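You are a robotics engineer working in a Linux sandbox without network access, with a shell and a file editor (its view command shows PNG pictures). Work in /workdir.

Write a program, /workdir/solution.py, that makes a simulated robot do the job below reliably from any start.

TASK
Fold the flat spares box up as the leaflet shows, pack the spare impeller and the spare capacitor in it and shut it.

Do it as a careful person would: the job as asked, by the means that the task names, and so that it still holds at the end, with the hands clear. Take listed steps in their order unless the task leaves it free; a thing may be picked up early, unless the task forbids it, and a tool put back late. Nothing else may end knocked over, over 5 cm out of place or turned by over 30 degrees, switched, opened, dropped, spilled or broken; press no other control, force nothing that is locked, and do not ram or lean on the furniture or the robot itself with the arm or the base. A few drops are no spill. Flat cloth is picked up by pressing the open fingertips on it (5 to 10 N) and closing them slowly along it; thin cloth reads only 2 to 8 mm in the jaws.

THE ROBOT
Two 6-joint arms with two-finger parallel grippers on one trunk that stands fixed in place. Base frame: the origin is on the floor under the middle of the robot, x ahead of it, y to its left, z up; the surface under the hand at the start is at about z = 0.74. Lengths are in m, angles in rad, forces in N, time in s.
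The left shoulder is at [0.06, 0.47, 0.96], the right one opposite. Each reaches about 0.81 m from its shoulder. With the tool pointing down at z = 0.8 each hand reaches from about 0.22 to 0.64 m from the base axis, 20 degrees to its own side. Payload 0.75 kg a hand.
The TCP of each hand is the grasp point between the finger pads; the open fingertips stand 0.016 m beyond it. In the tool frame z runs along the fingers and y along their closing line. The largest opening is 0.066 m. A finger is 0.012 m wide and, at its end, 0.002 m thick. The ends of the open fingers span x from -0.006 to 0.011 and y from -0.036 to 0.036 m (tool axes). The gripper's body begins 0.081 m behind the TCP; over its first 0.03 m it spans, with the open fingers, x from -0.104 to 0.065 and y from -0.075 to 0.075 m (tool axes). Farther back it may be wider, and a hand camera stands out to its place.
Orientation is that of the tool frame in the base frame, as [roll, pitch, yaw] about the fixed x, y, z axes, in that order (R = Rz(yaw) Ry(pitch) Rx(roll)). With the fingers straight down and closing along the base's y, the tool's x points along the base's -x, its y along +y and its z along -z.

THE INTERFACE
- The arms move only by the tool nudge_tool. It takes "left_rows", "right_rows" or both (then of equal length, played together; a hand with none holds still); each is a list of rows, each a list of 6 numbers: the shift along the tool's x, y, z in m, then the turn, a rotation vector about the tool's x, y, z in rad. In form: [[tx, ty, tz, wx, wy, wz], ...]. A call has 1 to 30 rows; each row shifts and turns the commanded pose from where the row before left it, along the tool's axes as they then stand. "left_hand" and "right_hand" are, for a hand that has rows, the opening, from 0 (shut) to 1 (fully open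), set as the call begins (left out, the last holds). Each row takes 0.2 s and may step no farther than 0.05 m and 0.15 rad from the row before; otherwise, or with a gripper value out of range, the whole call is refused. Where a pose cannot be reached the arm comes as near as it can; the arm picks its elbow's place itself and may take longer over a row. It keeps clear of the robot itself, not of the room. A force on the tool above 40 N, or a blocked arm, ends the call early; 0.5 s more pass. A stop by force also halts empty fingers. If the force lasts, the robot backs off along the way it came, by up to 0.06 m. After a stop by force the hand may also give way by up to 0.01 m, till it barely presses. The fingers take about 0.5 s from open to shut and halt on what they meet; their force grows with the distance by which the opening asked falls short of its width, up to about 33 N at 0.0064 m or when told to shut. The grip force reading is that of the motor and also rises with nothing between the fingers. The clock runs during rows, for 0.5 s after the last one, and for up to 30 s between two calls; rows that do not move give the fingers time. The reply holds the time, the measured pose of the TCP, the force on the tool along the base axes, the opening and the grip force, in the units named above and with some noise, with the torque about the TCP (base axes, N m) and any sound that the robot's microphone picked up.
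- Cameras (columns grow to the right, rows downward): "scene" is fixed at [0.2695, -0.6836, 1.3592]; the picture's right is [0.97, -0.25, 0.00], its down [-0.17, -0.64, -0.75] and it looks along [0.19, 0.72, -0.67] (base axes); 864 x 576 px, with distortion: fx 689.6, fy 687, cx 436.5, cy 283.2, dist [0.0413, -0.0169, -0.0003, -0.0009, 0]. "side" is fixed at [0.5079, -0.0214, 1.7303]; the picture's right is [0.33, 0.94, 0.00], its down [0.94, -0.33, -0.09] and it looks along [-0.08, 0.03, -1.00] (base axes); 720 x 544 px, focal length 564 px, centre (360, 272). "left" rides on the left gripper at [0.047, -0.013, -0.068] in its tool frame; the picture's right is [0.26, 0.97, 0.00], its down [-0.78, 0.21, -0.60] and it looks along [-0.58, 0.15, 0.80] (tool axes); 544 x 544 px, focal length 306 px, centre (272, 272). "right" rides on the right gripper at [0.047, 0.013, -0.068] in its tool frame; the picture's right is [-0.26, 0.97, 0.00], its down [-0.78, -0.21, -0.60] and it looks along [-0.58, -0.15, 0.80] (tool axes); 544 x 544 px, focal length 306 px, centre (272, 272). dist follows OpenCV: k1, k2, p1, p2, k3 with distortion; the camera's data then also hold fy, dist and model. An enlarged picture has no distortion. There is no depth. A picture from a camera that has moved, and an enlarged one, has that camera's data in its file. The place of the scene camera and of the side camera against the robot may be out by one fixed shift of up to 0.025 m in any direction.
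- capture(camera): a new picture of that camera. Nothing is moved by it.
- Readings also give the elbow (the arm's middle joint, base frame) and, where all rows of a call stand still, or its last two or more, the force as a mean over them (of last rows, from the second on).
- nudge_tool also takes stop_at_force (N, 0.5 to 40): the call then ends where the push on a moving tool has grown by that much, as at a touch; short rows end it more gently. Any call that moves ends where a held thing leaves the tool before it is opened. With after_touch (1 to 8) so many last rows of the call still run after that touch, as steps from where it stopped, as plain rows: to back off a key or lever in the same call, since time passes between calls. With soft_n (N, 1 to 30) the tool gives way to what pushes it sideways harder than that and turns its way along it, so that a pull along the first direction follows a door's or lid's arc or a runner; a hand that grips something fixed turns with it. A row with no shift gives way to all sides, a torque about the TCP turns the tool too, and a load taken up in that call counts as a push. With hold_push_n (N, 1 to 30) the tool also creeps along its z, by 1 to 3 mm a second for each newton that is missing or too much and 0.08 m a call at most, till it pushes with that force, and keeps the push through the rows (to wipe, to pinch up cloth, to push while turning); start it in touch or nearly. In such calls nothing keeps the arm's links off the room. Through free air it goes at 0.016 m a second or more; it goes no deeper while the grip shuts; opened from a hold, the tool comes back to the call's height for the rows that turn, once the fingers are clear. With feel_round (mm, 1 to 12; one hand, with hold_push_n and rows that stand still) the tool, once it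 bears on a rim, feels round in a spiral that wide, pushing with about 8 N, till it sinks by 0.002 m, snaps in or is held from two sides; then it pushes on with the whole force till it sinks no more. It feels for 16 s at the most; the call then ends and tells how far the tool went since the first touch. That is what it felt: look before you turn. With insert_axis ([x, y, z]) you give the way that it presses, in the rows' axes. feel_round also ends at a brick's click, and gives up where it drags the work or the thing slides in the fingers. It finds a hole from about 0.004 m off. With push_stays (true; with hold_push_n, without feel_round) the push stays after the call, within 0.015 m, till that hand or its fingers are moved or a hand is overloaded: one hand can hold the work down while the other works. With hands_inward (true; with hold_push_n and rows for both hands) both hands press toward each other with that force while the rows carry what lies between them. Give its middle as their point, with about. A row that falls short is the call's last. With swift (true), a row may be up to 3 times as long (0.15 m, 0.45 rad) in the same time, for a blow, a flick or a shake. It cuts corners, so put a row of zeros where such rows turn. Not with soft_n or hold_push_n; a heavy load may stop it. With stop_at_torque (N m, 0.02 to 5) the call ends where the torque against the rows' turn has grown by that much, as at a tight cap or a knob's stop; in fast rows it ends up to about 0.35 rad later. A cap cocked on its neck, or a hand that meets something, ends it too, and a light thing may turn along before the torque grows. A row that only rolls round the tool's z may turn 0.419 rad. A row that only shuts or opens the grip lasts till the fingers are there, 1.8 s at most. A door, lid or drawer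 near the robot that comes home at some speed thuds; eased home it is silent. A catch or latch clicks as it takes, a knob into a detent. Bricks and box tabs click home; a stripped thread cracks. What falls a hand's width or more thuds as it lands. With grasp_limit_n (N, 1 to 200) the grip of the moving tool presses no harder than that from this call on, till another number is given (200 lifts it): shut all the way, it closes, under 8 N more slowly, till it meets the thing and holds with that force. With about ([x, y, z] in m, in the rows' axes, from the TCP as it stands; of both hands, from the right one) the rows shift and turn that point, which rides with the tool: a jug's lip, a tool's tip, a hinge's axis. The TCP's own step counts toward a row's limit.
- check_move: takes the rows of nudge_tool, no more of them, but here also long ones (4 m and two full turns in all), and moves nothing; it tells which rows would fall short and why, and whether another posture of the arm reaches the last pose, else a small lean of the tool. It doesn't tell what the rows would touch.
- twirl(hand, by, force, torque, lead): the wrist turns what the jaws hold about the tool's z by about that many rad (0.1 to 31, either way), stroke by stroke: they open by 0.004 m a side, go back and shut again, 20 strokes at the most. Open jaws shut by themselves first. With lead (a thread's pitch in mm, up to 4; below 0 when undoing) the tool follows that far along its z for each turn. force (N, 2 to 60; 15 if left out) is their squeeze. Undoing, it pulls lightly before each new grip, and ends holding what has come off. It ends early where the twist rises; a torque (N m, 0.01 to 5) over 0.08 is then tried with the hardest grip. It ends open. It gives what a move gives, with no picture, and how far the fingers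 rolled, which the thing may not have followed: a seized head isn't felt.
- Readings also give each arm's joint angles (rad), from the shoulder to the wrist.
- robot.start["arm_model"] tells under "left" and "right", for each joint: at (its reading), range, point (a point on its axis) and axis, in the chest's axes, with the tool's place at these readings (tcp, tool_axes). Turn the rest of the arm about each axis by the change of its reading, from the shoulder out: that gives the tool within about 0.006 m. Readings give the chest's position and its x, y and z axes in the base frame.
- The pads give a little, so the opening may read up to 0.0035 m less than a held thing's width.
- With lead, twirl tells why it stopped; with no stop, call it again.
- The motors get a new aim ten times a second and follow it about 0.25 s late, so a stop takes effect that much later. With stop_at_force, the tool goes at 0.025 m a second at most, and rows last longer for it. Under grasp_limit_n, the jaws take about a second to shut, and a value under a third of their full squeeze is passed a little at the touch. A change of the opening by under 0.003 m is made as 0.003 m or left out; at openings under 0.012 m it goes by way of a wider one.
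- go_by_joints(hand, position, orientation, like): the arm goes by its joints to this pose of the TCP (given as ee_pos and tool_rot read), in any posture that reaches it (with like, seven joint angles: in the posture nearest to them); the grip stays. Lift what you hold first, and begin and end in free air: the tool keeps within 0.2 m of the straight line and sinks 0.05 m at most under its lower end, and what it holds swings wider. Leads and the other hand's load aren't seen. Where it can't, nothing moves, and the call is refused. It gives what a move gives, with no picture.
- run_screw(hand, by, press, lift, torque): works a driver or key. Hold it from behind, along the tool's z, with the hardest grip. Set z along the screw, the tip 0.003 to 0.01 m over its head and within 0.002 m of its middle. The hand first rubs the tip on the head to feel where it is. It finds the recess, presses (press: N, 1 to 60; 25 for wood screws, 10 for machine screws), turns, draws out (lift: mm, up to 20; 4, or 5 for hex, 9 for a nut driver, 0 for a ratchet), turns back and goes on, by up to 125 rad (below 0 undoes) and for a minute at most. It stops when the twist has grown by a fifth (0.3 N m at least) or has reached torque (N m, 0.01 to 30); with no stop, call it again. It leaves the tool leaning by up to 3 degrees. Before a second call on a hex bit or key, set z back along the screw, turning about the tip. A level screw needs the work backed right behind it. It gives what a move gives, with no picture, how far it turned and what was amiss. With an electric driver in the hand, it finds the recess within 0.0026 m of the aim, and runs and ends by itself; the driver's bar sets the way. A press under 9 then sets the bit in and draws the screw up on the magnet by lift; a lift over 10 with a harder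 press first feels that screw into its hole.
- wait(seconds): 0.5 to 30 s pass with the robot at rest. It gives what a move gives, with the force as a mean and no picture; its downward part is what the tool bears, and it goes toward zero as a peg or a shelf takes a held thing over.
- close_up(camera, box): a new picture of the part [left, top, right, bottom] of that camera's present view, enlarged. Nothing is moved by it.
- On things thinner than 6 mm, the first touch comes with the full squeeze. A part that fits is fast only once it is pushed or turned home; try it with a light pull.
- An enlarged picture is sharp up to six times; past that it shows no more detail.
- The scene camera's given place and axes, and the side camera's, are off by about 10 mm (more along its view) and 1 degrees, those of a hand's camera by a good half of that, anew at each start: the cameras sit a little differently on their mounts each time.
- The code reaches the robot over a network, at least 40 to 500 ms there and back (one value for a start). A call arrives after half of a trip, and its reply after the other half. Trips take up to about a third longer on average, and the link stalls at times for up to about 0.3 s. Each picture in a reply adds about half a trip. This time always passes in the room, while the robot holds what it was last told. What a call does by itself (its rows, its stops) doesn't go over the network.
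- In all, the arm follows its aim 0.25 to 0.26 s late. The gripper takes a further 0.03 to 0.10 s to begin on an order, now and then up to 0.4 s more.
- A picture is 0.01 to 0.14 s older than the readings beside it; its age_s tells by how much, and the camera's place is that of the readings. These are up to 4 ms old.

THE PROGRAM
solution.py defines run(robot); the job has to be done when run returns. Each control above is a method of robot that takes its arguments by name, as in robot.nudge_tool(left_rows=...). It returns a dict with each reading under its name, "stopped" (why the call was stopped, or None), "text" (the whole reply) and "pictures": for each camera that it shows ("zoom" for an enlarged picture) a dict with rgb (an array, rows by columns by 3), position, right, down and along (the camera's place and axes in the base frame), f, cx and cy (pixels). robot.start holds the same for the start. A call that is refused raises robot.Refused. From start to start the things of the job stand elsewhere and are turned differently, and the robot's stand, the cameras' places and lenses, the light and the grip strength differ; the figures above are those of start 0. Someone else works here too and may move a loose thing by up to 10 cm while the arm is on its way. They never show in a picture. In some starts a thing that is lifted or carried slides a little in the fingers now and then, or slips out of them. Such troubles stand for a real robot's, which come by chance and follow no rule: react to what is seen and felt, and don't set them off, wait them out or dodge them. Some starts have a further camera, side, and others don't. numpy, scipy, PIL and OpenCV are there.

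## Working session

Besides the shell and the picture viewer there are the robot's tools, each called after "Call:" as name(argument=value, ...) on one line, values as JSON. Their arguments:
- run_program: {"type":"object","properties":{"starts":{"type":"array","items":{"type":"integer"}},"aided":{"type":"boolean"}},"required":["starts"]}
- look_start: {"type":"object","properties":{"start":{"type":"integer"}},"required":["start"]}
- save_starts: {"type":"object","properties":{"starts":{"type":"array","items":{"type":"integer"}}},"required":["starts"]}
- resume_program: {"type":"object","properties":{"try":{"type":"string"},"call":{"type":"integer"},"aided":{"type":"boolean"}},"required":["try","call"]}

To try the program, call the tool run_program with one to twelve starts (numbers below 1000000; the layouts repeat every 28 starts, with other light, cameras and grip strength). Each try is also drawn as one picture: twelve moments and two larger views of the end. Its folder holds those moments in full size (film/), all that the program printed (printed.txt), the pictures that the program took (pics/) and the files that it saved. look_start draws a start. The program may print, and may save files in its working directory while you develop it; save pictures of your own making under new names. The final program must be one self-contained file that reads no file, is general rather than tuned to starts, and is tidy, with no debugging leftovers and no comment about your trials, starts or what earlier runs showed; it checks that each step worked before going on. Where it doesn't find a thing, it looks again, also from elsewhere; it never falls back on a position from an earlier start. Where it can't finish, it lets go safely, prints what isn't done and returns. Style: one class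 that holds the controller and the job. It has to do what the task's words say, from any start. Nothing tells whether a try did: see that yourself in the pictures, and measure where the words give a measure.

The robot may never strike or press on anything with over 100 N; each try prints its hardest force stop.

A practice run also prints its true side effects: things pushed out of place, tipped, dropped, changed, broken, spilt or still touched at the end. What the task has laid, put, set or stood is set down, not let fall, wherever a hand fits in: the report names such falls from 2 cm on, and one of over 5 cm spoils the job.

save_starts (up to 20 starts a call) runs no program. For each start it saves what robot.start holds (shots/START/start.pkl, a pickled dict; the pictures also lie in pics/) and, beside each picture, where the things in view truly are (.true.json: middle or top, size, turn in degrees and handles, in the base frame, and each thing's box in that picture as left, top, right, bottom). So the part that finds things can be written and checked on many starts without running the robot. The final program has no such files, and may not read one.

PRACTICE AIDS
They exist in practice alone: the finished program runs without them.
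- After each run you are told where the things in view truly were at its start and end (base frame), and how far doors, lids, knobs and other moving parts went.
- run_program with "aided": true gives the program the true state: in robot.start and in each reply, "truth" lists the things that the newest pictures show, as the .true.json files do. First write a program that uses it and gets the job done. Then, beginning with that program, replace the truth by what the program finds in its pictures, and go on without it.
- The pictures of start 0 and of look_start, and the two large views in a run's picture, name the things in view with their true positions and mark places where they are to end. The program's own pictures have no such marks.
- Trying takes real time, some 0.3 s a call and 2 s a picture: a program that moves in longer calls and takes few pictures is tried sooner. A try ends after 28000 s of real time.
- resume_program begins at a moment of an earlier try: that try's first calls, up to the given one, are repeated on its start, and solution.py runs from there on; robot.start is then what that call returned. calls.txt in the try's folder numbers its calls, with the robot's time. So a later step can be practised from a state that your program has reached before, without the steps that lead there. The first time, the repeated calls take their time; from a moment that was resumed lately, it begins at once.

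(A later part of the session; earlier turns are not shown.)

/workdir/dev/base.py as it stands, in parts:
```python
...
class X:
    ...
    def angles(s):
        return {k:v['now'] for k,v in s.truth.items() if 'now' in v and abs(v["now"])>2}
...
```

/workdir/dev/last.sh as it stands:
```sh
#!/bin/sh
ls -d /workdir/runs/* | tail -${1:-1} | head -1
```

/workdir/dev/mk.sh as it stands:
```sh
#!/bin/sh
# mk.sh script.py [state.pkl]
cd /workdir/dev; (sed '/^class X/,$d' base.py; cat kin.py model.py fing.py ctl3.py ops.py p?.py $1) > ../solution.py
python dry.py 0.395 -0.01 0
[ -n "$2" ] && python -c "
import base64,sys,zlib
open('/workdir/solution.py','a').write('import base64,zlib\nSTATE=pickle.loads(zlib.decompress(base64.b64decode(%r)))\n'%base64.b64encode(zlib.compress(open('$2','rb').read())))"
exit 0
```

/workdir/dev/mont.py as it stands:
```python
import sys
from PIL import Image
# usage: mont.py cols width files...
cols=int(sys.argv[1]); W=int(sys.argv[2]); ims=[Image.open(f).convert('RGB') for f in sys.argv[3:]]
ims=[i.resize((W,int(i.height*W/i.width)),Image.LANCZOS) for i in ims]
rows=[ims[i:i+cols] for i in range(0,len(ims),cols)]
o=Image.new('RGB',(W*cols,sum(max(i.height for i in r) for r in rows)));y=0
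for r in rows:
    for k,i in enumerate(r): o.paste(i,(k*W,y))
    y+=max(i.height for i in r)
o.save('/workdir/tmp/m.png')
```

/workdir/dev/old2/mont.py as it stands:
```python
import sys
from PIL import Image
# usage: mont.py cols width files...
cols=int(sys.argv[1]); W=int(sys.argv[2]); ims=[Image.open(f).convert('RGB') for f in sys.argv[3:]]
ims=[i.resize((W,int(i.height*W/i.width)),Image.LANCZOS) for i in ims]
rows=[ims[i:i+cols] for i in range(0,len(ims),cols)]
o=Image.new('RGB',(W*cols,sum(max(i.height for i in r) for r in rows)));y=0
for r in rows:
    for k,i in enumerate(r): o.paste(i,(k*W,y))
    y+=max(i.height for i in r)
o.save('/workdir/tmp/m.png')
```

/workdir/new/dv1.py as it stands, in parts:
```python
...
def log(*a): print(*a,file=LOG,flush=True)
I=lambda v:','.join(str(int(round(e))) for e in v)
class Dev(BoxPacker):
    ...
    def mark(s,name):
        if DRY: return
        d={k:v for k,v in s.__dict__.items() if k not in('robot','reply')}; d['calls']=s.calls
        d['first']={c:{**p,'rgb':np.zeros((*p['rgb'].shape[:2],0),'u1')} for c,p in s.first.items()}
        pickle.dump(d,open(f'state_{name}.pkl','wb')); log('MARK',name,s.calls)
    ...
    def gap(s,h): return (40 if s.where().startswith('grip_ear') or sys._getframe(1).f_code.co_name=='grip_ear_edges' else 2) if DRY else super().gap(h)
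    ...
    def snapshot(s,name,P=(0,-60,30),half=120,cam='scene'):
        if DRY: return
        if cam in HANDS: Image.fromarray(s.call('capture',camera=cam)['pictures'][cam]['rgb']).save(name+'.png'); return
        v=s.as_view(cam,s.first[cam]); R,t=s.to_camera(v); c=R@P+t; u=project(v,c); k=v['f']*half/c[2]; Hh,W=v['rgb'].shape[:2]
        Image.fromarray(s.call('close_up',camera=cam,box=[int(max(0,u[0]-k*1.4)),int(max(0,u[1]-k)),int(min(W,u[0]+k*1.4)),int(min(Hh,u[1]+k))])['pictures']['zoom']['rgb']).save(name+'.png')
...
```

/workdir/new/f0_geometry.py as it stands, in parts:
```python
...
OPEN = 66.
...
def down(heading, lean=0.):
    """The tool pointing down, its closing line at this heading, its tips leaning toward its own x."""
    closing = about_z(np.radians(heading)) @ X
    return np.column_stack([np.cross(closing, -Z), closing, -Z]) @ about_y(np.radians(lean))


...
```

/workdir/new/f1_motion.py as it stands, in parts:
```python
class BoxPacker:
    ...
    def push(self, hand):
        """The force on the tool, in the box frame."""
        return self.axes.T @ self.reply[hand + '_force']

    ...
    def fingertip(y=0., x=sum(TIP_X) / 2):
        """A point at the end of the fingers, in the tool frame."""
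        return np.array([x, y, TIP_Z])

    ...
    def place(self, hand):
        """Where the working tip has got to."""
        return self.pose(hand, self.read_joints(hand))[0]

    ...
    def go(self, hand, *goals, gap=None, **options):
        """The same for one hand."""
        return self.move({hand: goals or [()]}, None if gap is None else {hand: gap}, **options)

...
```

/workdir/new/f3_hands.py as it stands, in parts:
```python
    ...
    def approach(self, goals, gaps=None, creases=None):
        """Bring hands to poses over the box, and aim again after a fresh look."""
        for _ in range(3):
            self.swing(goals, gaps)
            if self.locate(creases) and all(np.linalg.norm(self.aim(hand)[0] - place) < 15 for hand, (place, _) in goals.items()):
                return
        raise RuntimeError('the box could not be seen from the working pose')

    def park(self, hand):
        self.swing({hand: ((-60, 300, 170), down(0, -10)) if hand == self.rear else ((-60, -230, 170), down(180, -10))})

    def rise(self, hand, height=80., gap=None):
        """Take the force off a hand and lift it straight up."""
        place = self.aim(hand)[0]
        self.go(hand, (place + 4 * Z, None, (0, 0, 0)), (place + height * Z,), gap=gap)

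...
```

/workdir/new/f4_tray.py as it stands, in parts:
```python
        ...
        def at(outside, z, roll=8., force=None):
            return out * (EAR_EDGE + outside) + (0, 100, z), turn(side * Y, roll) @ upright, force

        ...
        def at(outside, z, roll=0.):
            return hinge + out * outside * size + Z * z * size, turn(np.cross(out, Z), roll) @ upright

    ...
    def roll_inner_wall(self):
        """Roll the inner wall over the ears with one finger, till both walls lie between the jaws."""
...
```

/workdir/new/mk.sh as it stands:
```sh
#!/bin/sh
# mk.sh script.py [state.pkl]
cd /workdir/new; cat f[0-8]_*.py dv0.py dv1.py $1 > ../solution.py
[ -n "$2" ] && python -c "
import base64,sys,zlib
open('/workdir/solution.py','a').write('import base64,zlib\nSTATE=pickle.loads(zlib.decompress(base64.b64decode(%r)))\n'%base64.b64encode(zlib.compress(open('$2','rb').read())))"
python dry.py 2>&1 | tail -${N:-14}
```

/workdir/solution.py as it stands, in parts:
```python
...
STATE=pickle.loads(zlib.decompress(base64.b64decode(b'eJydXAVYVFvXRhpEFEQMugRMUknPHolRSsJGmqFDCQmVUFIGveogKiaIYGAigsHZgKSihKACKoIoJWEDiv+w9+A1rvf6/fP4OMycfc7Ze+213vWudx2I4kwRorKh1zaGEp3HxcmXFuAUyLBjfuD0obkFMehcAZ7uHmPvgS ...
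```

View /workdir/tmp/m.png

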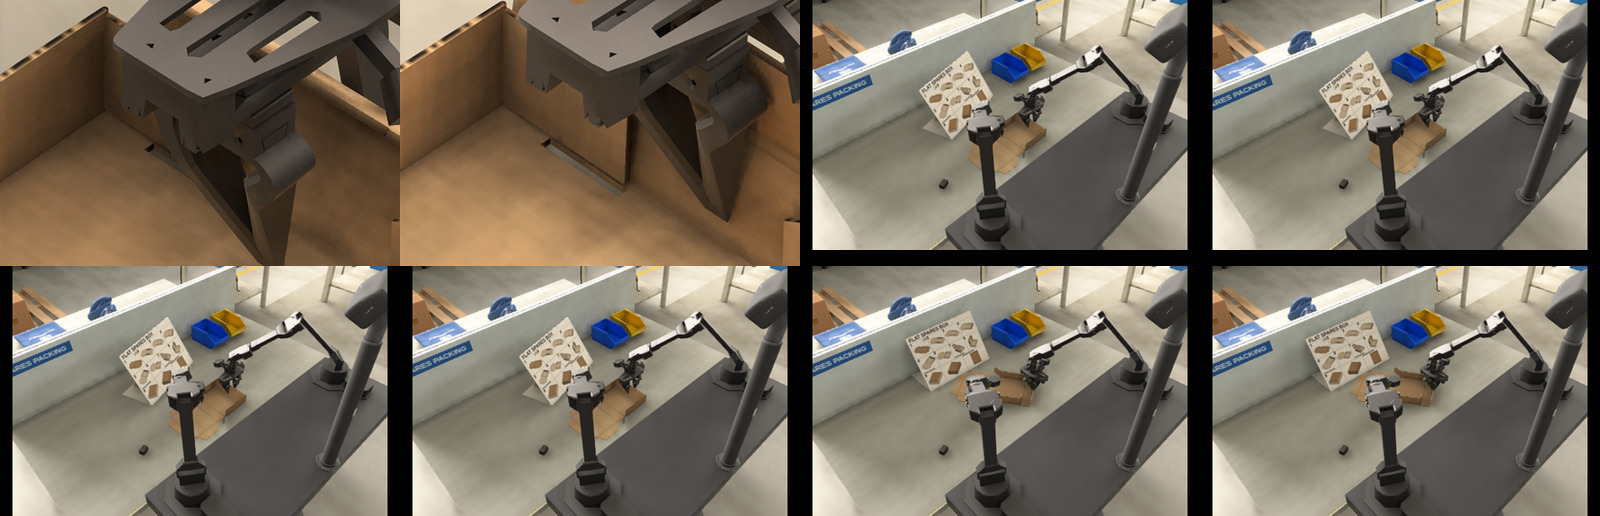

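```bash
cd /workdir/new; grep -ho '_finger_force": [0-9.]*' ../runs/0[2-5]*/calls.txt | head -1; head -c 600 ../runs/050_start7/calls.txt; for d in ../runs/*; do [ -f $d/log.txt ] && echo $(basename $d) $(grep -o ' g[0-9.]*/[0-9]*' $d/log.txt | cut -d/ -f2 | sort -n | tail -1); done | tr '\n' ';'
cat >> f4_tray.py <<'E'
        self.tip[hand] = self.fingertip(18.)
        self.go(hand, at(89, 92, 60, 38.5, 0, -4 * Y - Z), at(89, 92, 67, 38, 0, -4 * Y), gap=34, step=3)
        self.tip[hand] = self.fingertip()
        self.go(hand, ((0, -67.5, 12.5), None, (0, 0, 0)), gap=0, step=5, stay=2)
E
cat > x3.py <<'E'
def run(robot):
    s=Dev(robot,STATE); hand=s.front
    s.roll_inner_wall(); log('holder',I(s.push(s.rear)))
    s.rise(s.rear); s.park(s.rear); s.mark('over')
    Zm=lambda n:s.snapshot(n,(50,-65,15),45)
    Zm('s0')
    for k in range(12):
        if s.gap(hand)<9.5: break
        s.go(hand,((0,-77.6+s.gap(hand)/2,12.5),None,(0,0,2)),gap=0,stay=5)
    Zm('s1')
    if not 7<s.gap(hand)<9.5: return
    s.go(hand,(None,None,(0,0,0)),((0,-73.4,16),),((0,-73.4,70),),gap=24)
    s.mark('latched')
    s.go(hand,((0,-72.5,65),),gap=0,stay=2)
    s.go(hand,((0,-73,51),None,-3*Z),step=3)
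    for f in (8,14,20,26): s.go(hand,(None,None,-f*Z),stay=5)
    log(s.reply['text'][-300:]); Zm('s2')
    s.go(hand,(None,None,(0,0,0)),((0,-73.4,90),),gap=50); Zm('s3')
E
N=5 ./mk.sh x3.py ../runs/052_start5/state_raised.pkl
```

```text
1 0.9 s go_by_joints
2 1.9 s go_by_joints
3 5.5 s nudge_tool
4 8.8 s nudge_tool
5 9.0 s capture
6 15.6 s nudge_tool
7 15.8 s capture
8 18.4 s nudge_tool
9 18.7 s capture
10 22.5 s nudge_tool
11 22.8 s capture
12 29.8 s nudge_tool
13 32.1 s nudge_tool
14 32.4 s capture
15 36.2 s nudge_tool
16 36.4 s capture
17 39.8 s nudge_tool
18 40.0 s capture
19 42.4 s nudge_tool
20 42.7 s capture
21 44.9 s nudge_tool
22 45.1 s capture
23 48.9 s nudge_tool
24 49.1 s capture
25 54.5 s nudge_tool
26 54.8 s capture
27 57.0 s nudge_tool
28 57.2 s capture
29 62.8 s nudge_tool
30 63.0 s capture
31 67.0 s nudge_too007_start0;008_start4;009_start0;010_start4;011_start11;012_start0;013_start0;014_start5;015_start5;016_start5;017_start5;018_start5;019_start5;020_start5;021_start0;022_start0;023_start5;024_start5;025_start5;026_start5;027_start0;027_start16;027_start5;028_start5;029_start5;030_start5;031_start5;032_start5;033_start5;034_start5;035_start5;036_start5;037_start5;038_start5;039_start5;040_start5;041_start5;042_start5;043_start5;044_start5;045_start5;046_start5;047_start5;048_start5;049_start5;050_start16;050_start3;050_start5;050_start7;051_start5;052_start5;053_start5 32;054_start5 33;055_start5 33;holder 0,0,22
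time 25
```

Call:
resume_program(try="052_start5", call=236, aided=true)

```text
start 5: the program ran to its end; ended at 381 s after 22 calls; force stops 0; side effects: none; picture: runs/056_start5/film.png
truly, at the start (base frame, m): flat spares box middle [0.387, -0.017, 0.741], turned -14.0 degrees; spare impeller middle [0.534, -0.287, 0.752], turned -124.0 degrees; flat spares box inside top [0.387, -0.015, 0.743], turned -14.0 degrees; spare capacitor middle [0.41, 0.456, 0.752], turned 113.0 degrees; flat spares box inner wall middle [0.349, -0.166, 0.741], turned to 0.0 degrees (shut 90.0, open 0.0); flat spares box wall top middle [0.355, -0.14, 0.741], turned to -0.0 degrees (shut 90.0, open 0.0); flat spares box front wall middle [0.362, -0.114, 0.741], turned to -0.0 degrees (shut 90.0, open 0.0); flat spares box right front ear middle [0.478, -0.146, 0.741], turned to -0.0 degrees (shut 90.0, open 0.0); flat spares box left front ear middle [0.245, -0.087, 0.741], turned to -0.0 degrees (shut 90.0, open 0.0); flat spares box right side middle [0.503, -0.047, 0.741], turned to 0.0 degrees (shut 90.0, open 0.0); flat spares box left lid wing middle [0.329, 0.202, 0.741], turned to 0.0 degrees (shut 90.0, open 0.0); flat spares box left back ear middle [0.295, 0.109, 0.741], turned to 0.0 degrees (shut 90.0, open 0.0); flat spares box lid middle [0.435, 0.172, 0.741], turned to 0.0 degrees (shut 90.0, open 0.0); flat spares box left side middle [0.27, 0.012, 0.741], turned to 0.0 degrees (shut 90.0, open 0.0); flat spares box back wall middle [0.411, 0.08, 0.741], turned to -0.0 degrees (shut 90.0, open 0.0); flat spares box lid flap middle [0.457, 0.26, 0.741], turned to 0.0 degrees (shut 90.0, open 0.0)
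truly, at the end (base frame, m): flat spares box middle [0.402, 0.025, 0.741], turned 2.0 degrees; spare impeller middle [0.534, -0.287, 0.752], turned -124.0 degrees; flat spares box inside top [0.402, 0.027, 0.743], turned 2.0 degrees; spare capacitor middle [0.41, 0.456, 0.752], turned 113.0 degrees; flat spares box wall top middle [0.405, -0.079, 0.782], turned to 53.6 degrees (shut 90.0, open 0.0); flat spares box inner wall middle [0.404, -0.055, 0.79], turned to 63.2 degrees (shut 90.0, open 0.0); flat spares box front wall middle [0.405, -0.066, 0.76], turned to 52.2 degrees (shut 90.0, open 0.0); flat spares box right front ear middle [0.471, -0.046, 0.765], turned to 88.9 degrees (shut 90.0, open 0.0); flat spares box left front ear middle [0.337, -0.05, 0.764], turned to 89.2 degrees (shut 90.0, open 0.0); flat spares box right side middle [0.498, 0.028, 0.765], turned to 90.6 degrees (shut 90.0, open 0.0); flat spares box left side middle [0.306, 0.022, 0.765], turned to 91.1 degrees (shut 90.0, open 0.0); flat spares box lid flap middle [0.393, 0.311, 0.742], turned to 0.1 degrees (shut 90.0, open 0.0); flat spares box left lid wing middle [0.286, 0.22, 0.742], turned to 0.3 degrees (shut 90.0, open 0.0); flat spares box lid middle [0.396, 0.22, 0.742], turned to -0.0 degrees (shut 90.0, open 0.0); flat spares box left back ear middle [0.289, 0.118, 0.765], turned to -31.9 degrees (shut 90.0, open 0.0); flat spares box back wall middle [0.399, 0.126, 0.742], turned to 0.0 degrees (shut 90.0, open 0.0)
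truly, parts that move: flat spares box inner wall turns from 90 (shut) to 0 (open) degrees: 0 at the start, 0 to 109.3 on the way, 63.2 at the end; flat spares box wall top turns from 90 (shut) to 0 (open) degrees: -0 at the start, -0 to 98.6 on the way, 53.6 at the end; flat spares box front wall turns from 90 (shut) to 0 (open) degrees: -0 at the start, -0 to 90.7 on the way, 52.2 at the end; flat spares box right front ear turns from 90 (shut) to 0 (open) degrees: -0 at the start, -0 to 94.3 on the way, 88.9 at the end; flat spares box left front ear turns from 90 (shut) to 0 (open) degrees: -0 at the start, -0 to 94.4 on the way, 89.2 at the end; flat spares box right side turns from 90 (shut) to 0 (open) degrees: 0 at the start, 0 to 90.7 on the way, 90.6 at the end; flat spares box left lid wing turns from 90 (shut) to 0 (open) degrees: 0 at the start, 0 to 0.3 on the way, 0.3 at the end; flat spares box left back ear turns from 90 (shut) to 0 (open) degrees: 0 at the start, -31.9 to 0 on the way, -31.9 at the end
```

```bash
cd /workdir; d=$(dev/last.sh); cut -c1-200 $d/log.txt | tail -n +4; python dev/mont.py 4 400 $d/s?.png
```

```text
roll_inner_:13 r 1,-47,19 e1,-1,1 F-8,-6,6 g50.2/1 | inner=44 top=99 ear+=93 ear-=93
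roll_inner_:16 r 0,-53,17 e0,2,4 F9,13,-2 g34.8/2 | inner=55
roll_inner_:18 r 1,-70,18 e1,-3,5 F-8,-12,8 g19.4/33 | inner=70 top=90 ear+=90 ear-=90 @401,-30,741 1 0
holder -1,3,16
rise:3 l -1,29,83 e2,1,0 F-1,-1,-5 g65.8/0 | inner=77 top=86 front=89 @402,-27,741 2 0
MARK over 245
run:8 r 2,-69,18 e2,2,6 F9,10,-2 g8.1/33 | inner=109 top=71 @402,-23,742 2 0
run:11 r 0,-75,70 e0,-1,0 F-1,-2,-5 g24.2/0 |  @402,-24,742 2 0
MARK latched 249
run:13 r 2,-73,63 e2,0,-2 F-5,-6,2 g0.0/24 | 
run:14 r -1,-76,47 e-1,-3,-4 F2,2,4 g0.0/24 | 
run:15 r -3,-78,40 e-3,-5,-11 F-2,-1,2 g0.0/25 | 
run:15 r -4,-80,36 e-4,-7,-15 F0,0,5 g0.0/24 | 
run:15 r -8,-83,29 e-8,-10,-22 F-2,-3,4 g0.0/25 | 
run:15 r -9,-86,23 e-9,-13,-28 F2,0,2 g0.0/25 |  @402,-22,741 1 0
: 0.0
right_finger_force: 24.6
right_joint angles: [0.798, 0.754, 0.0, 1.377, 0.031, 1.082, 0.801]
right_elbow: [0.234, -0.292, 1.1381]
right joints allow a turn about the tool's z of: [2.269, -3.84]
chest position: [-0.0, -0.0, 0.9599]
chest axes: [[1.0, 0.0, 0.0], [0.0, 1.0, 0.0], [0.0, 0.0, 1.0]]
run:17 r 2,-74,89 e2,-1,-1 F-1,-1,-6 g49.9/0 | inner=63 top=54 front=52 @402,25,741 2 0
```

```bash
cd /workdir/new; cat > x3.py <<'E'
def run(robot):
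    s=Dev(robot,STATE); hand=s.front
    Zm=lambda n:s.snapshot(n,(50,-65,15),45)
    s.angles.update(front=89.5,top=76.,inner=103.)
    s.tip[hand]=s.fingertip()
    s.approach({hand:((0,-73,90),down(180))},{hand:OPEN})
    s.go(hand,((0,-73,60),))
    s.go(hand,((0,-73,51),None,-3*Z),step=3)
    for f in (8,14,20,26):
        s.go(hand,(None,None,-f*Z),stay=5)
        log([l for l in s.reply['text'].split('\n') if 'sound' in l or 'click' in l or 'heard' in l])
        if s.place(hand)[2]<42: break
    Zm('s2')
    s.go(hand,(None,None,(0,0,0)),((0,-73.4,90),)); Zm('s3'); s.mark('pressed')
E
N=5 ./mk.sh x3.py ../runs/056_start5/state_latched.pkl
```

```text
[]
[]
[]
[]
time 14
```

Call:
resume_program(try="056_start5", call=249, aided=true)

```text
start 5: the program ran to its end; ended at 384 s after 14 calls; force stops 0; side effects: none; picture: runs/057_start5/film.png
truly, at the start (base frame, m): flat spares box middle [0.387, -0.017, 0.741], turned -14.0 degrees; spare impeller middle [0.534, -0.287, 0.752], turned -124.0 degrees; flat spares box inside top [0.387, -0.015, 0.743], turned -14.0 degrees; spare capacitor middle [0.41, 0.456, 0.752], turned 113.0 degrees; flat spares box inner wall middle [0.349, -0.166, 0.741], turned to 0.0 degrees (shut 90.0, open 0.0); flat spares box wall top middle [0.355, -0.14, 0.741], turned to -0.0 degrees (shut 90.0, open 0.0); flat spares box front wall middle [0.362, -0.114, 0.741], turned to -0.0 degrees (shut 90.0, open 0.0); flat spares box right front ear middle [0.478, -0.146, 0.741], turned to -0.0 degrees (shut 90.0, open 0.0); flat spares box left front ear middle [0.245, -0.087, 0.741], turned to -0.0 degrees (shut 90.0, open 0.0); flat spares box right side middle [0.503, -0.047, 0.741], turned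 to 0.0 degrees (shut 90.0, open 0.0); flat spares box left lid wing middle [0.329, 0.202, 0.741], turned to 0.0 degrees (shut 90.0, open 0.0); flat spares box left back ear middle [0.295, 0.109, 0.741], turned to 0.0 degrees (shut 90.0, open 0.0); flat spares box lid middle [0.435, 0.172, 0.741], turned to 0.0 degrees (shut 90.0, open 0.0); flat spares box left side middle [0.27, 0.012, 0.741], turned to 0.0 degrees (shut 90.0, open 0.0); flat spares box back wall middle [0.411, 0.08, 0.741], turned to -0.0 degrees (shut 90.0, open 0.0); flat spares box lid flap middle [0.457, 0.26, 0.741], turned to 0.0 degrees (shut 90.0, open 0.0)
truly, at the end (base frame, m): flat spares box middle [0.402, -0.024, 0.742], turned 1.0 degrees; spare impeller middle [0.534, -0.287, 0.752], turned -124.0 degrees; flat spares box inside top [0.402, -0.022, 0.743], turned 1.0 degrees; spare capacitor middle [0.41, 0.456, 0.752], turned 113.0 degrees; flat spares box wall top middle [0.404, -0.097, 0.79], turned to 70.1 degrees (shut 90.0, open 0.0); flat spares box inner wall middle [0.404, -0.093, 0.768], turned to 107.6 degrees (shut 90.0, open 0.0); flat spares box front wall middle [0.404, -0.1, 0.765], turned to 89.7 degrees (shut 90.0, open 0.0); flat spares box right front ear middle [0.471, -0.095, 0.765], turned to 89.6 degrees (shut 90.0, open 0.0); flat spares box left front ear middle [0.337, -0.099, 0.764], turned to 89.6 degrees (shut 90.0, open 0.0); flat spares box right side middle [0.498, -0.021, 0.765], turned to 90.6 degrees (shut 90.0, open 0.0); flat spares box left side middle [0.306, -0.026, 0.765], turned to 91.1 degrees (shut 90.0, open 0.0); flat spares box lid flap middle [0.395, 0.262, 0.742], turned to 0.1 degrees (shut 90.0, open 0.0); flat spares box back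 wall middle [0.4, 0.076, 0.742], turned to -0.0 degrees (shut 90.0, open 0.0); flat spares box right back ear middle [0.513, 0.073, 0.765], turned to -39.6 degrees (shut 90.0, open 0.0); flat spares box left back ear middle [0.29, 0.069, 0.765], turned to -31.9 degrees (shut 90.0, open 0.0); flat spares box left lid wing middle [0.287, 0.172, 0.742], turned to 0.3 degrees (shut 90.0, open 0.0)
truly, parts that move: flat spares box inner wall turns from 90 (shut) to 0 (open) degrees: 0 at the start, 0 to 109.3 on the way, 107.6 at the end; flat spares box wall top turns from 90 (shut) to 0 (open) degrees: -0 at the start, -0 to 98.6 on the way, 70.1 at the end; flat spares box front wall turns from 90 (shut) to 0 (open) degrees: -0 at the start, -0 to 90.7 on the way, 89.7 at the end; flat spares box right front ear turns from 90 (shut) to 0 (open) degrees: -0 at the start, -0 to 94.3 on the way, 89.6 at the end; flat spares box left front ear turns from 90 (shut) to 0 (open) degrees: -0 at the start, -0 to 94.4 on the way, 89.6 at the end; flat spares box right side turns from 90 (shut) to 0 (open) degrees: 0 at the start, 0 to 90.7 on the way, 90.6 at the end; flat spares box left lid wing turns from 90 (shut) to 0 (open) degrees: 0 at the start, 0 to 0.3 on the way, 0.3 at the end; flat spares box left back ear turns from 90 (shut) to 0 (open) degrees: 0 at the start, -31.9 to 0 on the way, -31.9 at the end
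```

```bash
cd /workdir; d=$(dev/last.sh); cut -c1-200 $d/log.txt ; python dev/mont.py 4 400 $d/s?.png
```

```text
  see approach:4 254 ok 293/298 208/242 253/312 247/272 moved 2,6 err 3,0 0.5 top=75(70) inner=103(108) | 
run:6 r 0,-74,60 e0,-1,0 F-7,-8,2 g66.0/0 | 
run:7 r 0,-74,52 e0,-1,1 F8,6,14 g66.0/0 |  @402,-24,741 2 0
run:9 r 0,-74,52 e0,-1,1 F1,-1,16 g66.0/0 | 
[]
run:9 r 0,-74,52 e0,-1,1 F6,5,23 g66.0/0 | 
[]
run:9 r 0,-74,52 e0,-1,1 F8,5,28 g65.8/0 | inner=108
[]
run:9 r 0,-74,52 e0,-1,1 F3,1,30 g65.8/0 | 
[]
run:13 r 0,-72,89 e0,1,-1 F-1,0,-6 g66.0/0 |  @402,-24,742 1 0
MARK pressed 263
```

```bash
cd /workdir; python dev/mont.py 2 800 runs/056_start5/s1.png runs/057_start5/s2.png runs/054_start5/s1.png runs/054_start5/s2.png
```

```text
(no output)
```

View /workdir/tmp/m.png

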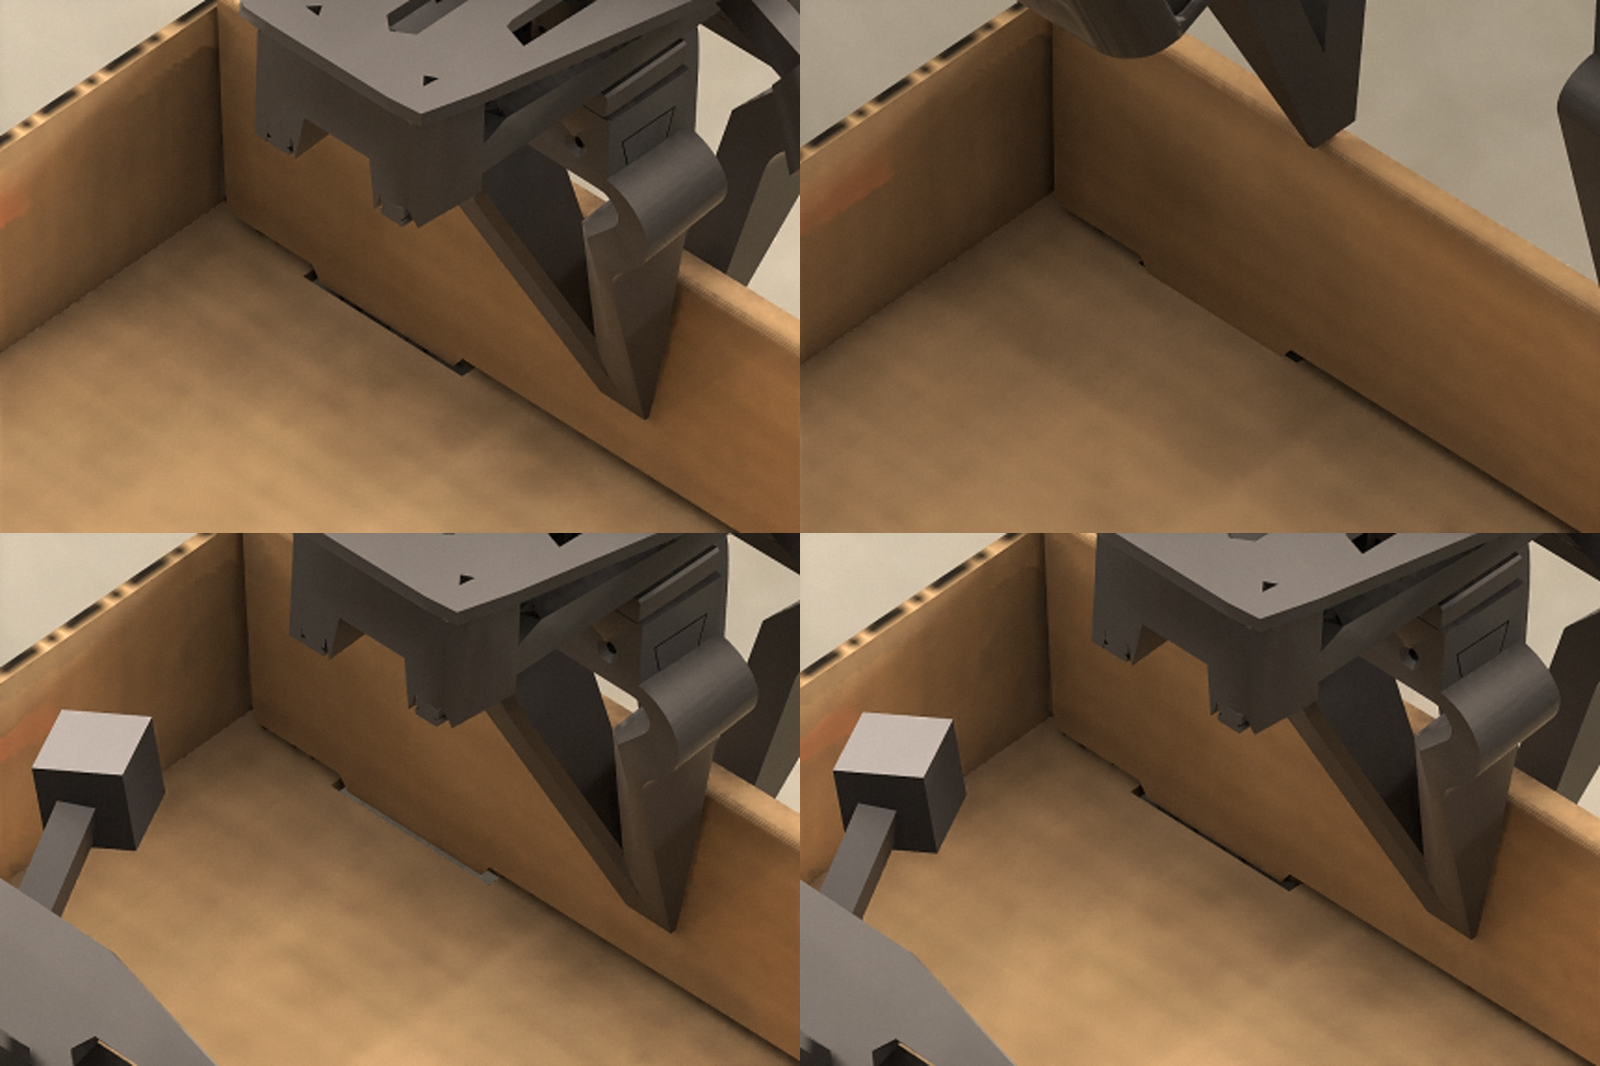

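```bash
cd /workdir/new; cat > x3.py <<'E'
def run(robot):
    s=Dev(robot,STATE); hand=s.front
    Zm=lambda n:s.snapshot(n,(50,-65,15),45)
    for k in range(12):
        if s.gap(hand)<9.5: break
        s.go(hand,((0,-77.6+s.gap(hand)/2,12.5),None,(0,0,2)),gap=0,stay=5)
    p=s.place(hand)
    s.go(hand,(p,None,-6*Z),stay=2)
    s.go(hand,gap=5,stay=5); Zm('s0')
    s.go(hand,(p-3*Z,None,-10*Z),stay=3,step=1)
    s.go(hand,(p-6*Z,None,-14*Z),stay=3,step=1); Zm('s1')
    s.go(hand,gap=8.5,stay=5)
    s.go(hand,(p-9*Z,None,-10*Z),stay=3,step=1); Zm('s2')
    s.go(hand,(None,None,(0,0,0)),(p,),(p+55*Z,),gap=24)
    s.angles.update(front=89.5,top=80.,inner=99.)
    s.approach({hand:((0,-73,90),down(180))},{hand:OPEN})
    s.go(hand,((0,-73,60),))
    s.go(hand,((0,-73,51),None,-3*Z),step=3)
    for f in (14,26):
        s.go(hand,(None,None,-f*Z),stay=5)
        if s.place(hand)[2]<42: break
    s.go(hand,(None,None,(0,0,0)),((0,-73.4,90),)); Zm('s3'); s.mark('pressed')
E
N=5 ./mk.sh x3.py ../runs/056_start5/state_over.pkl
```

```text
time 23
```

Call:
resume_program(try="056_start5", call=245, aided=true)

```text
start 5: the program ran to its end; ended at 392 s after 22 calls; force stops 0; side effects: none; picture: runs/058_start5/film.png
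truly, at the start (base frame, m): flat spares box middle [0.387, -0.017, 0.741], turned -14.0 degrees; spare impeller middle [0.534, -0.287, 0.752], turned -124.0 degrees; flat spares box inside top [0.387, -0.015, 0.743], turned -14.0 degrees; spare capacitor middle [0.41, 0.456, 0.752], turned 113.0 degrees; flat spares box inner wall middle [0.349, -0.166, 0.741], turned to 0.0 degrees (shut 90.0, open 0.0); flat spares box wall top middle [0.355, -0.14, 0.741], turned to -0.0 degrees (shut 90.0, open 0.0); flat spares box front wall middle [0.362, -0.114, 0.741], turned to -0.0 degrees (shut 90.0, open 0.0); flat spares box right front ear middle [0.478, -0.146, 0.741], turned to -0.0 degrees (shut 90.0, open 0.0); flat spares box left front ear middle [0.245, -0.087, 0.741], turned to -0.0 degrees (shut 90.0, open 0.0); flat spares box right side middle [0.503, -0.047, 0.741], turned to 0.0 degrees (shut 90.0, open 0.0); flat spares box left lid wing middle [0.329, 0.202, 0.741], turned to 0.0 degrees (shut 90.0, open 0.0); flat spares box left back ear middle [0.295, 0.109, 0.741], turned to 0.0 degrees (shut 90.0, open 0.0); flat spares box lid middle [0.435, 0.172, 0.741], turned to 0.0 degrees (shut 90.0, open 0.0); flat spares box left side middle [0.27, 0.012, 0.741], turned to 0.0 degrees (shut 90.0, open 0.0); flat spares box back wall middle [0.411, 0.08, 0.741], turned to -0.0 degrees (shut 90.0, open 0.0); flat spares box lid flap middle [0.457, 0.26, 0.741], turned to 0.0 degrees (shut 90.0, open 0.0)
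truly, at the end (base frame, m): flat spares box middle [0.404, -0.022, 0.742], turned 2.0 degrees; spare impeller middle [0.534, -0.287, 0.752], turned -124.0 degrees; flat spares box inside top [0.404, -0.02, 0.743], turned 2.0 degrees; spare capacitor middle [0.41, 0.456, 0.752], turned 113.0 degrees; flat spares box wall top middle [0.407, -0.096, 0.789], turned to 89.6 degrees (shut 90.0, open 0.0); flat spares box inner wall middle [0.407, -0.092, 0.765], turned to 89.6 degrees (shut 90.0, open 0.0); flat spares box front wall middle [0.407, -0.099, 0.765], turned to 89.4 degrees (shut 90.0, open 0.0); flat spares box left front ear middle [0.34, -0.098, 0.764], turned to 89.6 degrees (shut 90.0, open 0.0); flat spares box right front ear middle [0.474, -0.093, 0.765], turned to 89.6 degrees (shut 90.0, open 0.0); flat spares box left side middle [0.308, -0.025, 0.765], turned to 91.1 degrees (shut 90.0, open 0.0); flat spares box right side middle [0.501, -0.019, 0.765], turned to 90.6 degrees (shut 90.0, open 0.0); flat spares box lid flap middle [0.395, 0.264, 0.742], turned to 0.1 degrees (shut 90.0, open 0.0); flat spares box back wall middle [0.401, 0.078, 0.742], turned to -0.0 degrees (shut 90.0, open 0.0); flat spares box left back ear middle [0.291, 0.07, 0.765], turned to -31.9 degrees (shut 90.0, open 0.0); flat spares box left lid wing middle [0.288, 0.173, 0.742], turned to 0.3 degrees (shut 90.0, open 0.0); flat spares box right back ear middle [0.514, 0.075, 0.765], turned to -39.6 degrees (shut 90.0, open 0.0)
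truly, parts that move: flat spares box inner wall turns from 90 (shut) to 0 (open) degrees: 0 at the start, 0 to 109.5 on the way, 89.6 at the end; flat spares box wall top turns from 90 (shut) to 0 (open) degrees: -0 at the start, -0 to 98.6 on the way, 89.6 at the end; flat spares box front wall turns from 90 (shut) to 0 (open) degrees: -0 at the start, -0 to 90.7 on the way, 89.4 at the end; flat spares box right front ear turns from 90 (shut) to 0 (open) degrees: -0 at the start, -0 to 94.3 on the way, 89.6 at the end; flat spares box left front ear turns from 90 (shut) to 0 (open) degrees: -0 at the start, -0 to 94.4 on the way, 89.6 at the end; flat spares box right side turns from 90 (shut) to 0 (open) degrees: 0 at the start, 0 to 90.7 on the way, 90.6 at the end; flat spares box left lid wing turns from 90 (shut) to 0 (open) degrees: 0 at the start, 0 to 0.3 on the way, 0.3 at the end; flat spares box left back ear turns from 90 (shut) to 0 (open) degrees: 0 at the start, -31.9 to 0 on the way, -31.9 at the end
```

```bash
cd /workdir; d=$(dev/last.sh); cut -c1-200 $d/log.txt ; python dev/mont.py 4 400 $d/s?.png
```

```text
run:5 r 2,-68,18 e2,2,6 F8,9,-3 g8.1/33 | inner=110 top=71 @402,-23,742 2 0
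run:7 r 1,-69,22 e-1,-1,3 F-4,-4,-2 g8.1/32 |  @402,-24,745 2 1
run:8 r 2,-69,22 e0,-1,4 F3,3,-3 g8.4/20 |  @402,-24,745 2 0
run:9 r 2,-69,18 e0,-1,3 F-5,-4,18 g8.4/20 |  @402,-24,741 2 0
run:10 r 3,-69,18 e1,0,5 F-10,-10,23 g8.4/21 | inner=107 top=74 @403,-23,741 2 0
run:11 r -1,-72,3 e-2,-3,-10 F-6,-8,10 g8.8/16 | inner=102 top=79 @403,-27,741 2 0
run:12 r 1,-71,3 e-1,-2,-7 F0,-3,10 g10.6/7 | inner=99 @404,-26,741 2 0
run:13 r 3,-69,74 e1,-1,0 F-2,-1,-5 g24.4/0 |  @405,-22,742 2 0
  see approach:4 261 ok 272/276 212/237 241/302 250/274 moved 4,7 err 2,0 0.1  | 
run:16 r 1,-73,59 e1,0,-1 F-8,-8,1 g66.0/0 | 
   TEXT ['heard: click, click']
run:17 r -1,-73,51 e-1,0,0 F2,4,13 g65.8/0 | top=81 front=90 @405,-22,741 2 0
run:19 r -1,-73,50 e-1,0,-1 F1,1,18 g65.8/0 | inner=91 top=88
run:19 r -1,-73,49 e-1,0,-2 F1,1,28 g65.8/0 | inner=90 top=90 @405,-22,742 2 0
run:21 r -2,-74,91 e-2,-1,1 F0,0,-6 g66.0/0 |  @404,-22,742 2 0
MARK pressed 267
```

```bash
cd /workdir; grep -h "overfold\|fold_sides" runs/051_start5/log.txt | cut -c1-170 | head -40; grep -h "side[+-]=1[2-9]" runs/04[0-9]*/log.txt | cut -c1-150 | head -12
```

```text
  see fold_sides:10 178 ok 84/107 90/108 262/314 217/305 moved 3,2 err 2,0 -0.5 side+=95(95) side-=93(92) ear-=-32(-32) rear-=-33(-32) ear+=-40(-40) rear+=-40(-40) | ear+
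over l -71,51,23 e -8,-4,1 F -12,11,10 g 66.0/0 | ear-=-6 rear-=-6 side-=138 @[391, -27, 741] 0 0
flat l -69,51,21 e -9,-4,3 F -15,13,11 g 66.0/0 | ear-=-16 rear-=-16 side-=142 @[392, -27, 741] 0 0
waited l -67,51,20 e -6,-4,2 F -12,11,9 g 66.0/0 | ear-=-26 rear-=-26 side-=146 
over l 68,55,26 e 5,0,4 F 5,-1,8 g 66.0/0 | side+=134 rear+=-0 
flat l 67,54,23 e 10,-1,10 F 9,-2,12 g 66.0/0 | ear+=-10 side+=140 rear+=-10 
waited l 66,54,22 e 9,-1,9 F 6,-2,11 g 66.0/0 | ear+=-18 side+=142 rear+=-18 
over l -72,53,23 e -8,-2,1 F -14,13,10 g 66.0/0 | ear-=-4 rear-=-4 side-=137 @[394, -25, 741] 1 0
flat l -68,52,21 e -9,-3,3 F -16,15,13 g 66.0/0 | ear-=-13 rear-=-13 side-=141 @[396, -26, 741] 1 0
waited l -67,52,20 e -7,-3,2 F -13,12,11 g 66.0/0 | ear-=-20 rear-=-20 side-=144 
waited l -66,52,19 e -7,-3,3 F -14,14,12 g 66.0/0 | ear-=-27 rear-=-27 side-=146 @[397, -27, 741] 1 0
waited l -65,52,19 e -6,-3,5 F -11,12,12 g 66.0/0 | ear-=-28 rear-=-28 side-=147 
waited l -64,51,18 e -6,-4,6 F -10,10,13 g 66.0/0 | ear-=-37 rear-=-37 side-=149 @[398, -27, 741] 1 0
```

```bash
cd /workdir; grep -n "side[+-]=" runs/051_start5/log.txt | cut -c1-260 | tail -8; grep -n "side[+-]=" runs/04[2-9]*/log.txt | cut -c1-170 | grep -v "see" | tail -32; cat runs/051_start5/printed.txt | tail -5 | cut -c1-300
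```

```text
12:  see start_side:14 110 ok 81/84 50/67 227/235 224/269 moved 0,-2 err 1,-1 -0.2 side+=6(6) | side+=6 @400,-10,742 -1 0
14:  see start_side:14 127 ok 35/79 43/61 215/239 232/272 moved -9,10 err 3,1 0.1 side+=28(27) | side+=27 @403,-1,741 -1 0
16:  see start_side:14 144 ok 99/104 33/46 193/229 207/279 moved 10,0 err 1,1 -0.3 side-=23(23) | side-=23 @394,-31,742 0 0
18:  see fold_sides:10 178 ok 84/107 90/108 262/314 217/305 moved 3,2 err 2,0 -0.5 side+=95(95) side-=93(92) ear-=-32(-32) rear-=-33(-32) ear+=-40(-40) rear+=-40(-40) | ear+=-40 ear-=-32 side+=95 rear-=-32 side-=92 rear+=-40 @397,-28,742 0 0
21:  see fold_front_:4 197 ok 107/125 97/101 255/267 263/302 moved 0,-2 err 2,-1 -0.0  | ear-=90 side-=90 @397,-30,742 0 0
22:  see fold_front_:4 208 ok 71/103 48/58 242/253 257/283 moved 1,-1 err 2,0 -0.1  | ear+=90 side+=90 @398,-32,741 0 0
31:raise_front:11 l -95,41,29 e2,1,1 F5,-6,-1 g1.8 | inner=2 top=3 front=7 side-=92 @401,-30,749 1 2
37:  see approach:4 240 ok 188/189 110/114 263/263 223/287 moved -33,35 err 2,0 -0.4 side+=91(90) side-=92(92) ear-=91(90) rear-=-32(-32) ear+=91(89) rear+=-41(-40) | 
runs/045_start5/log.txt:48:pinch r 109,-109,29 e -1,-2,-6 F -9,-8,1 g 1.8/33 | ear+=-22 side+=90 @[389, -27, 742] 2 0
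runs/045_start5/log.txt:49:twist r 83,-45,30 e -1,-5,-5 F -17,-17,1 g 2.0/33 | ear+=156 side+=87 @[390, -26, 743] 2 1
runs/045_start5/log.txt:50:free r 61,-73,91 e 0,-1,1 F -1,-2,-5 g 26.0/0 | ear+=82 side+=89 @[390, -26, 742] 2 0
runs/045_start5/log.txt:54:pinch l -95,49,28 e 2,-1,0 F -3,6,3 g 1.8/33 | side-=90 @[392, -26, 742] 2 0
runs/045_start5/log.txt:57:bite r 5,-159,31 e 5,0,0 F -3,-1,6 g 6.2/33 | inner=15 top=12 front=-1 side-=92 @[392, -22, 767] 3 11
runs/045_start5/log.txt:58:down l -96,52,28 e 0,2,0 F 1,2,6 g 2.0/33 | inner=21 top=14 front=4 side-=91 @[391, -20, 742] 4 0
runs/045_start5/log.txt:61:raise r -2,-65,77 e -2,1,1 F -15,-17,3 g 2.0/33 | inner=16 top=8 front=87 ear+=89 ear-=89 side+=86 side-=86 @[399, -15, 741] 6 0
runs/045_start5/log.txt:67:up90 r 2,-71,65 e 2,-3,-1 F -8,-6,3 g 59.6/0 | inner=40 top=2 front=90 ear+=90 ear-=90 side+=84 side-=85 
runs/045_start5/log.txt:75:free r 3,-71,92 e 3,2,12 F 0,-1,-4 g 39.6/0 | inner=69 top=1 front=52 ear+=84 ear-=84 side+=86 @[399, 3, 741] 7 0
runs/046_start5/log.txt:3:pinch r -109,-108,33 e 1,-1,-2 F 1,1,3 g 1.8/33 | ear+=-32 ear-=-22 side+=92 rear-=-31 side-=90 rear+=-32 @[390, -25, 742] 3 0
runs/046_start5/log.txt:5:twist r -94,-109,35 e 0,0,0 F 0,-1,0 g 0.0/23 | ear-=-25 side-=86 back=-1 
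runs/046_start5/log.txt:9:twist r 87,-39,41 e 3,0,6 F -16,-15,-1 g 2.0/33 | ear+=158 side+=86 lid=1 @[389, -14, 743] 2 0
runs/046_start5/log.txt:10:free r 62,-70,100 e 2,2,10 F -1,-1,-6 g 26.0/0 | ear+=90 side+=90 back=-0 @[387, -14, 742] 1 0
runs/046_start5/log.txt:14:pinch l -90,45,37 e 6,-5,9 F -3,5,3 g 1.8/33 | lid=0 side-=89 @[395, -14, 742] 1 0
runs/046_start5/log.txt:17:bite r 8,-154,38 e 8,4,8 F -3,-2,4 g 4.8/33 | inner=17 top=13 front=1 side-=90 @[391, -8, 765] 1 12
runs/046_start5/log.txt:23:raise r -2,-64,83 e -2,3,6 F -17,-20,0 g 2.2/33 | inner=10 top=8 front=88 ear-=-58 side-=86 @[396, 4, 743] 6 1
runs/046_start5/log.txt:24:back r 5,-118,73 e 5,1,8 F 11,5,-3 g 2.0/33 | inner=2 top=-1 front=59 ear-=-32 side-=82 back=0 @[395, 3, 741] 6 0
runs/046_start5/log.txt:31:down r 4,-45,37 e 4,4,10 F -6,-6,6 g 56.1/1 | top=93 front=86 ear+=89 ear-=-53 side-=84 back=0 @[395, 3, 741] 6 0
runs/046_start5/log.txt:33:free r 3,-72,89 e 3,2,9 F -2,-1,-5 g 39.8/0 | inner=21 top=53 front=52 ear-=-32 side-=83 @[396, 3, 741] 6 0
runs/047_start5/log.txt:2:hold l -1,171,4 e -1,1,1 F -2,4,15 g 66.0/0 | ear+=-32 ear-=-31 side+=92 rear-=-31 side-=92 rear+=-32 @[390, -25, 742] 3 0
runs/047_start5/log.txt:4:pinch r -109,-106,33 e 1,0,-2 F 2,-2,4 g 1.8/33 | ear-=-22 side-=90 @[389, -25, 742] 2 0
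runs/047_start5/log.txt:8:pinch r 111,-109,31 e 1,-3,-4 F 5,3,4 g 2.0/33 | ear+=-22 side+=90 @[385, -27, 741] 1 0
runs/047_start5/log.txt:18:bite r 6,-164,28 e 6,-5,-3 F -3,-9,3 g 0.0/24 | side-=92 @[394, -23, 764] 3 11
runs/047_start5/log.txt:19:down l -96,50,28 e 0,0,0 F 1,-1,4 g 1.8/33 | inner=1 top=1 side-=90 @[393, -28, 742] 3 0
runs/048_start5/log.txt:3:pinch l -95,49,28 e 2,-1,0 F -6,8,2 g 1.8/33 | ear+=89 ear-=89 side+=89 rear-=-31 side-=90 rear+=-32 @[394, -30, 742] 3 0
runs/048_start5/log.txt:4:lift l -80,51,86 e -1,1,-1 F -7,9,1 g 1.8/33 | side-=91 @[396, -28, 774] 2 16
runs/048_start5/log.txt:6:bite r 5,-159,39 e 5,0,0 F -4,-2,6 g 8.4/33 | inner=9 top=6 front=-4 side-=92 back=-2 @[397, -26, 774] 2 14
runs/048_start5/log.txt:19:break r 4,-60,72 e 4,-2,4 F -9,-12,9 g 55.7/0 | inner=57 top=11 front=91 ear+=102 ear-=102 side-=91 
runs/049_start5/log.txt:3:pinch l -95,39,27 e 1,-1,-1 F -6,8,2 g 1.8/33 | ear+=89 ear-=89 side+=89 rear-=-31 side-=90 rear+=-32 @[394, -30, 742] 3 0
runs/049_start5/log.txt:4:lift l -79,41,89 e 0,1,-1 F -7,9,1 g 1.8/33 | side-=91 @[398, -29, 777] 2 17
runs/049_start5/log.txt:16:break r 7,-68,67 e 7,-10,-1 F -10,-21,8 g 54.6/0 | top=11 front=92 ear+=114 ear-=114 side-=90 @[399, -27, 741] 4 0
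runs/049_start5/log.txt:20:squeeze r 11,-62,55 e 11,12,40 F -14,-15,35 g 15.4/34 | inner=13 top=95 front=86 ear+=93 ear-=97 side+=91 side-=92 @[403, -22, 741] 5 0
```

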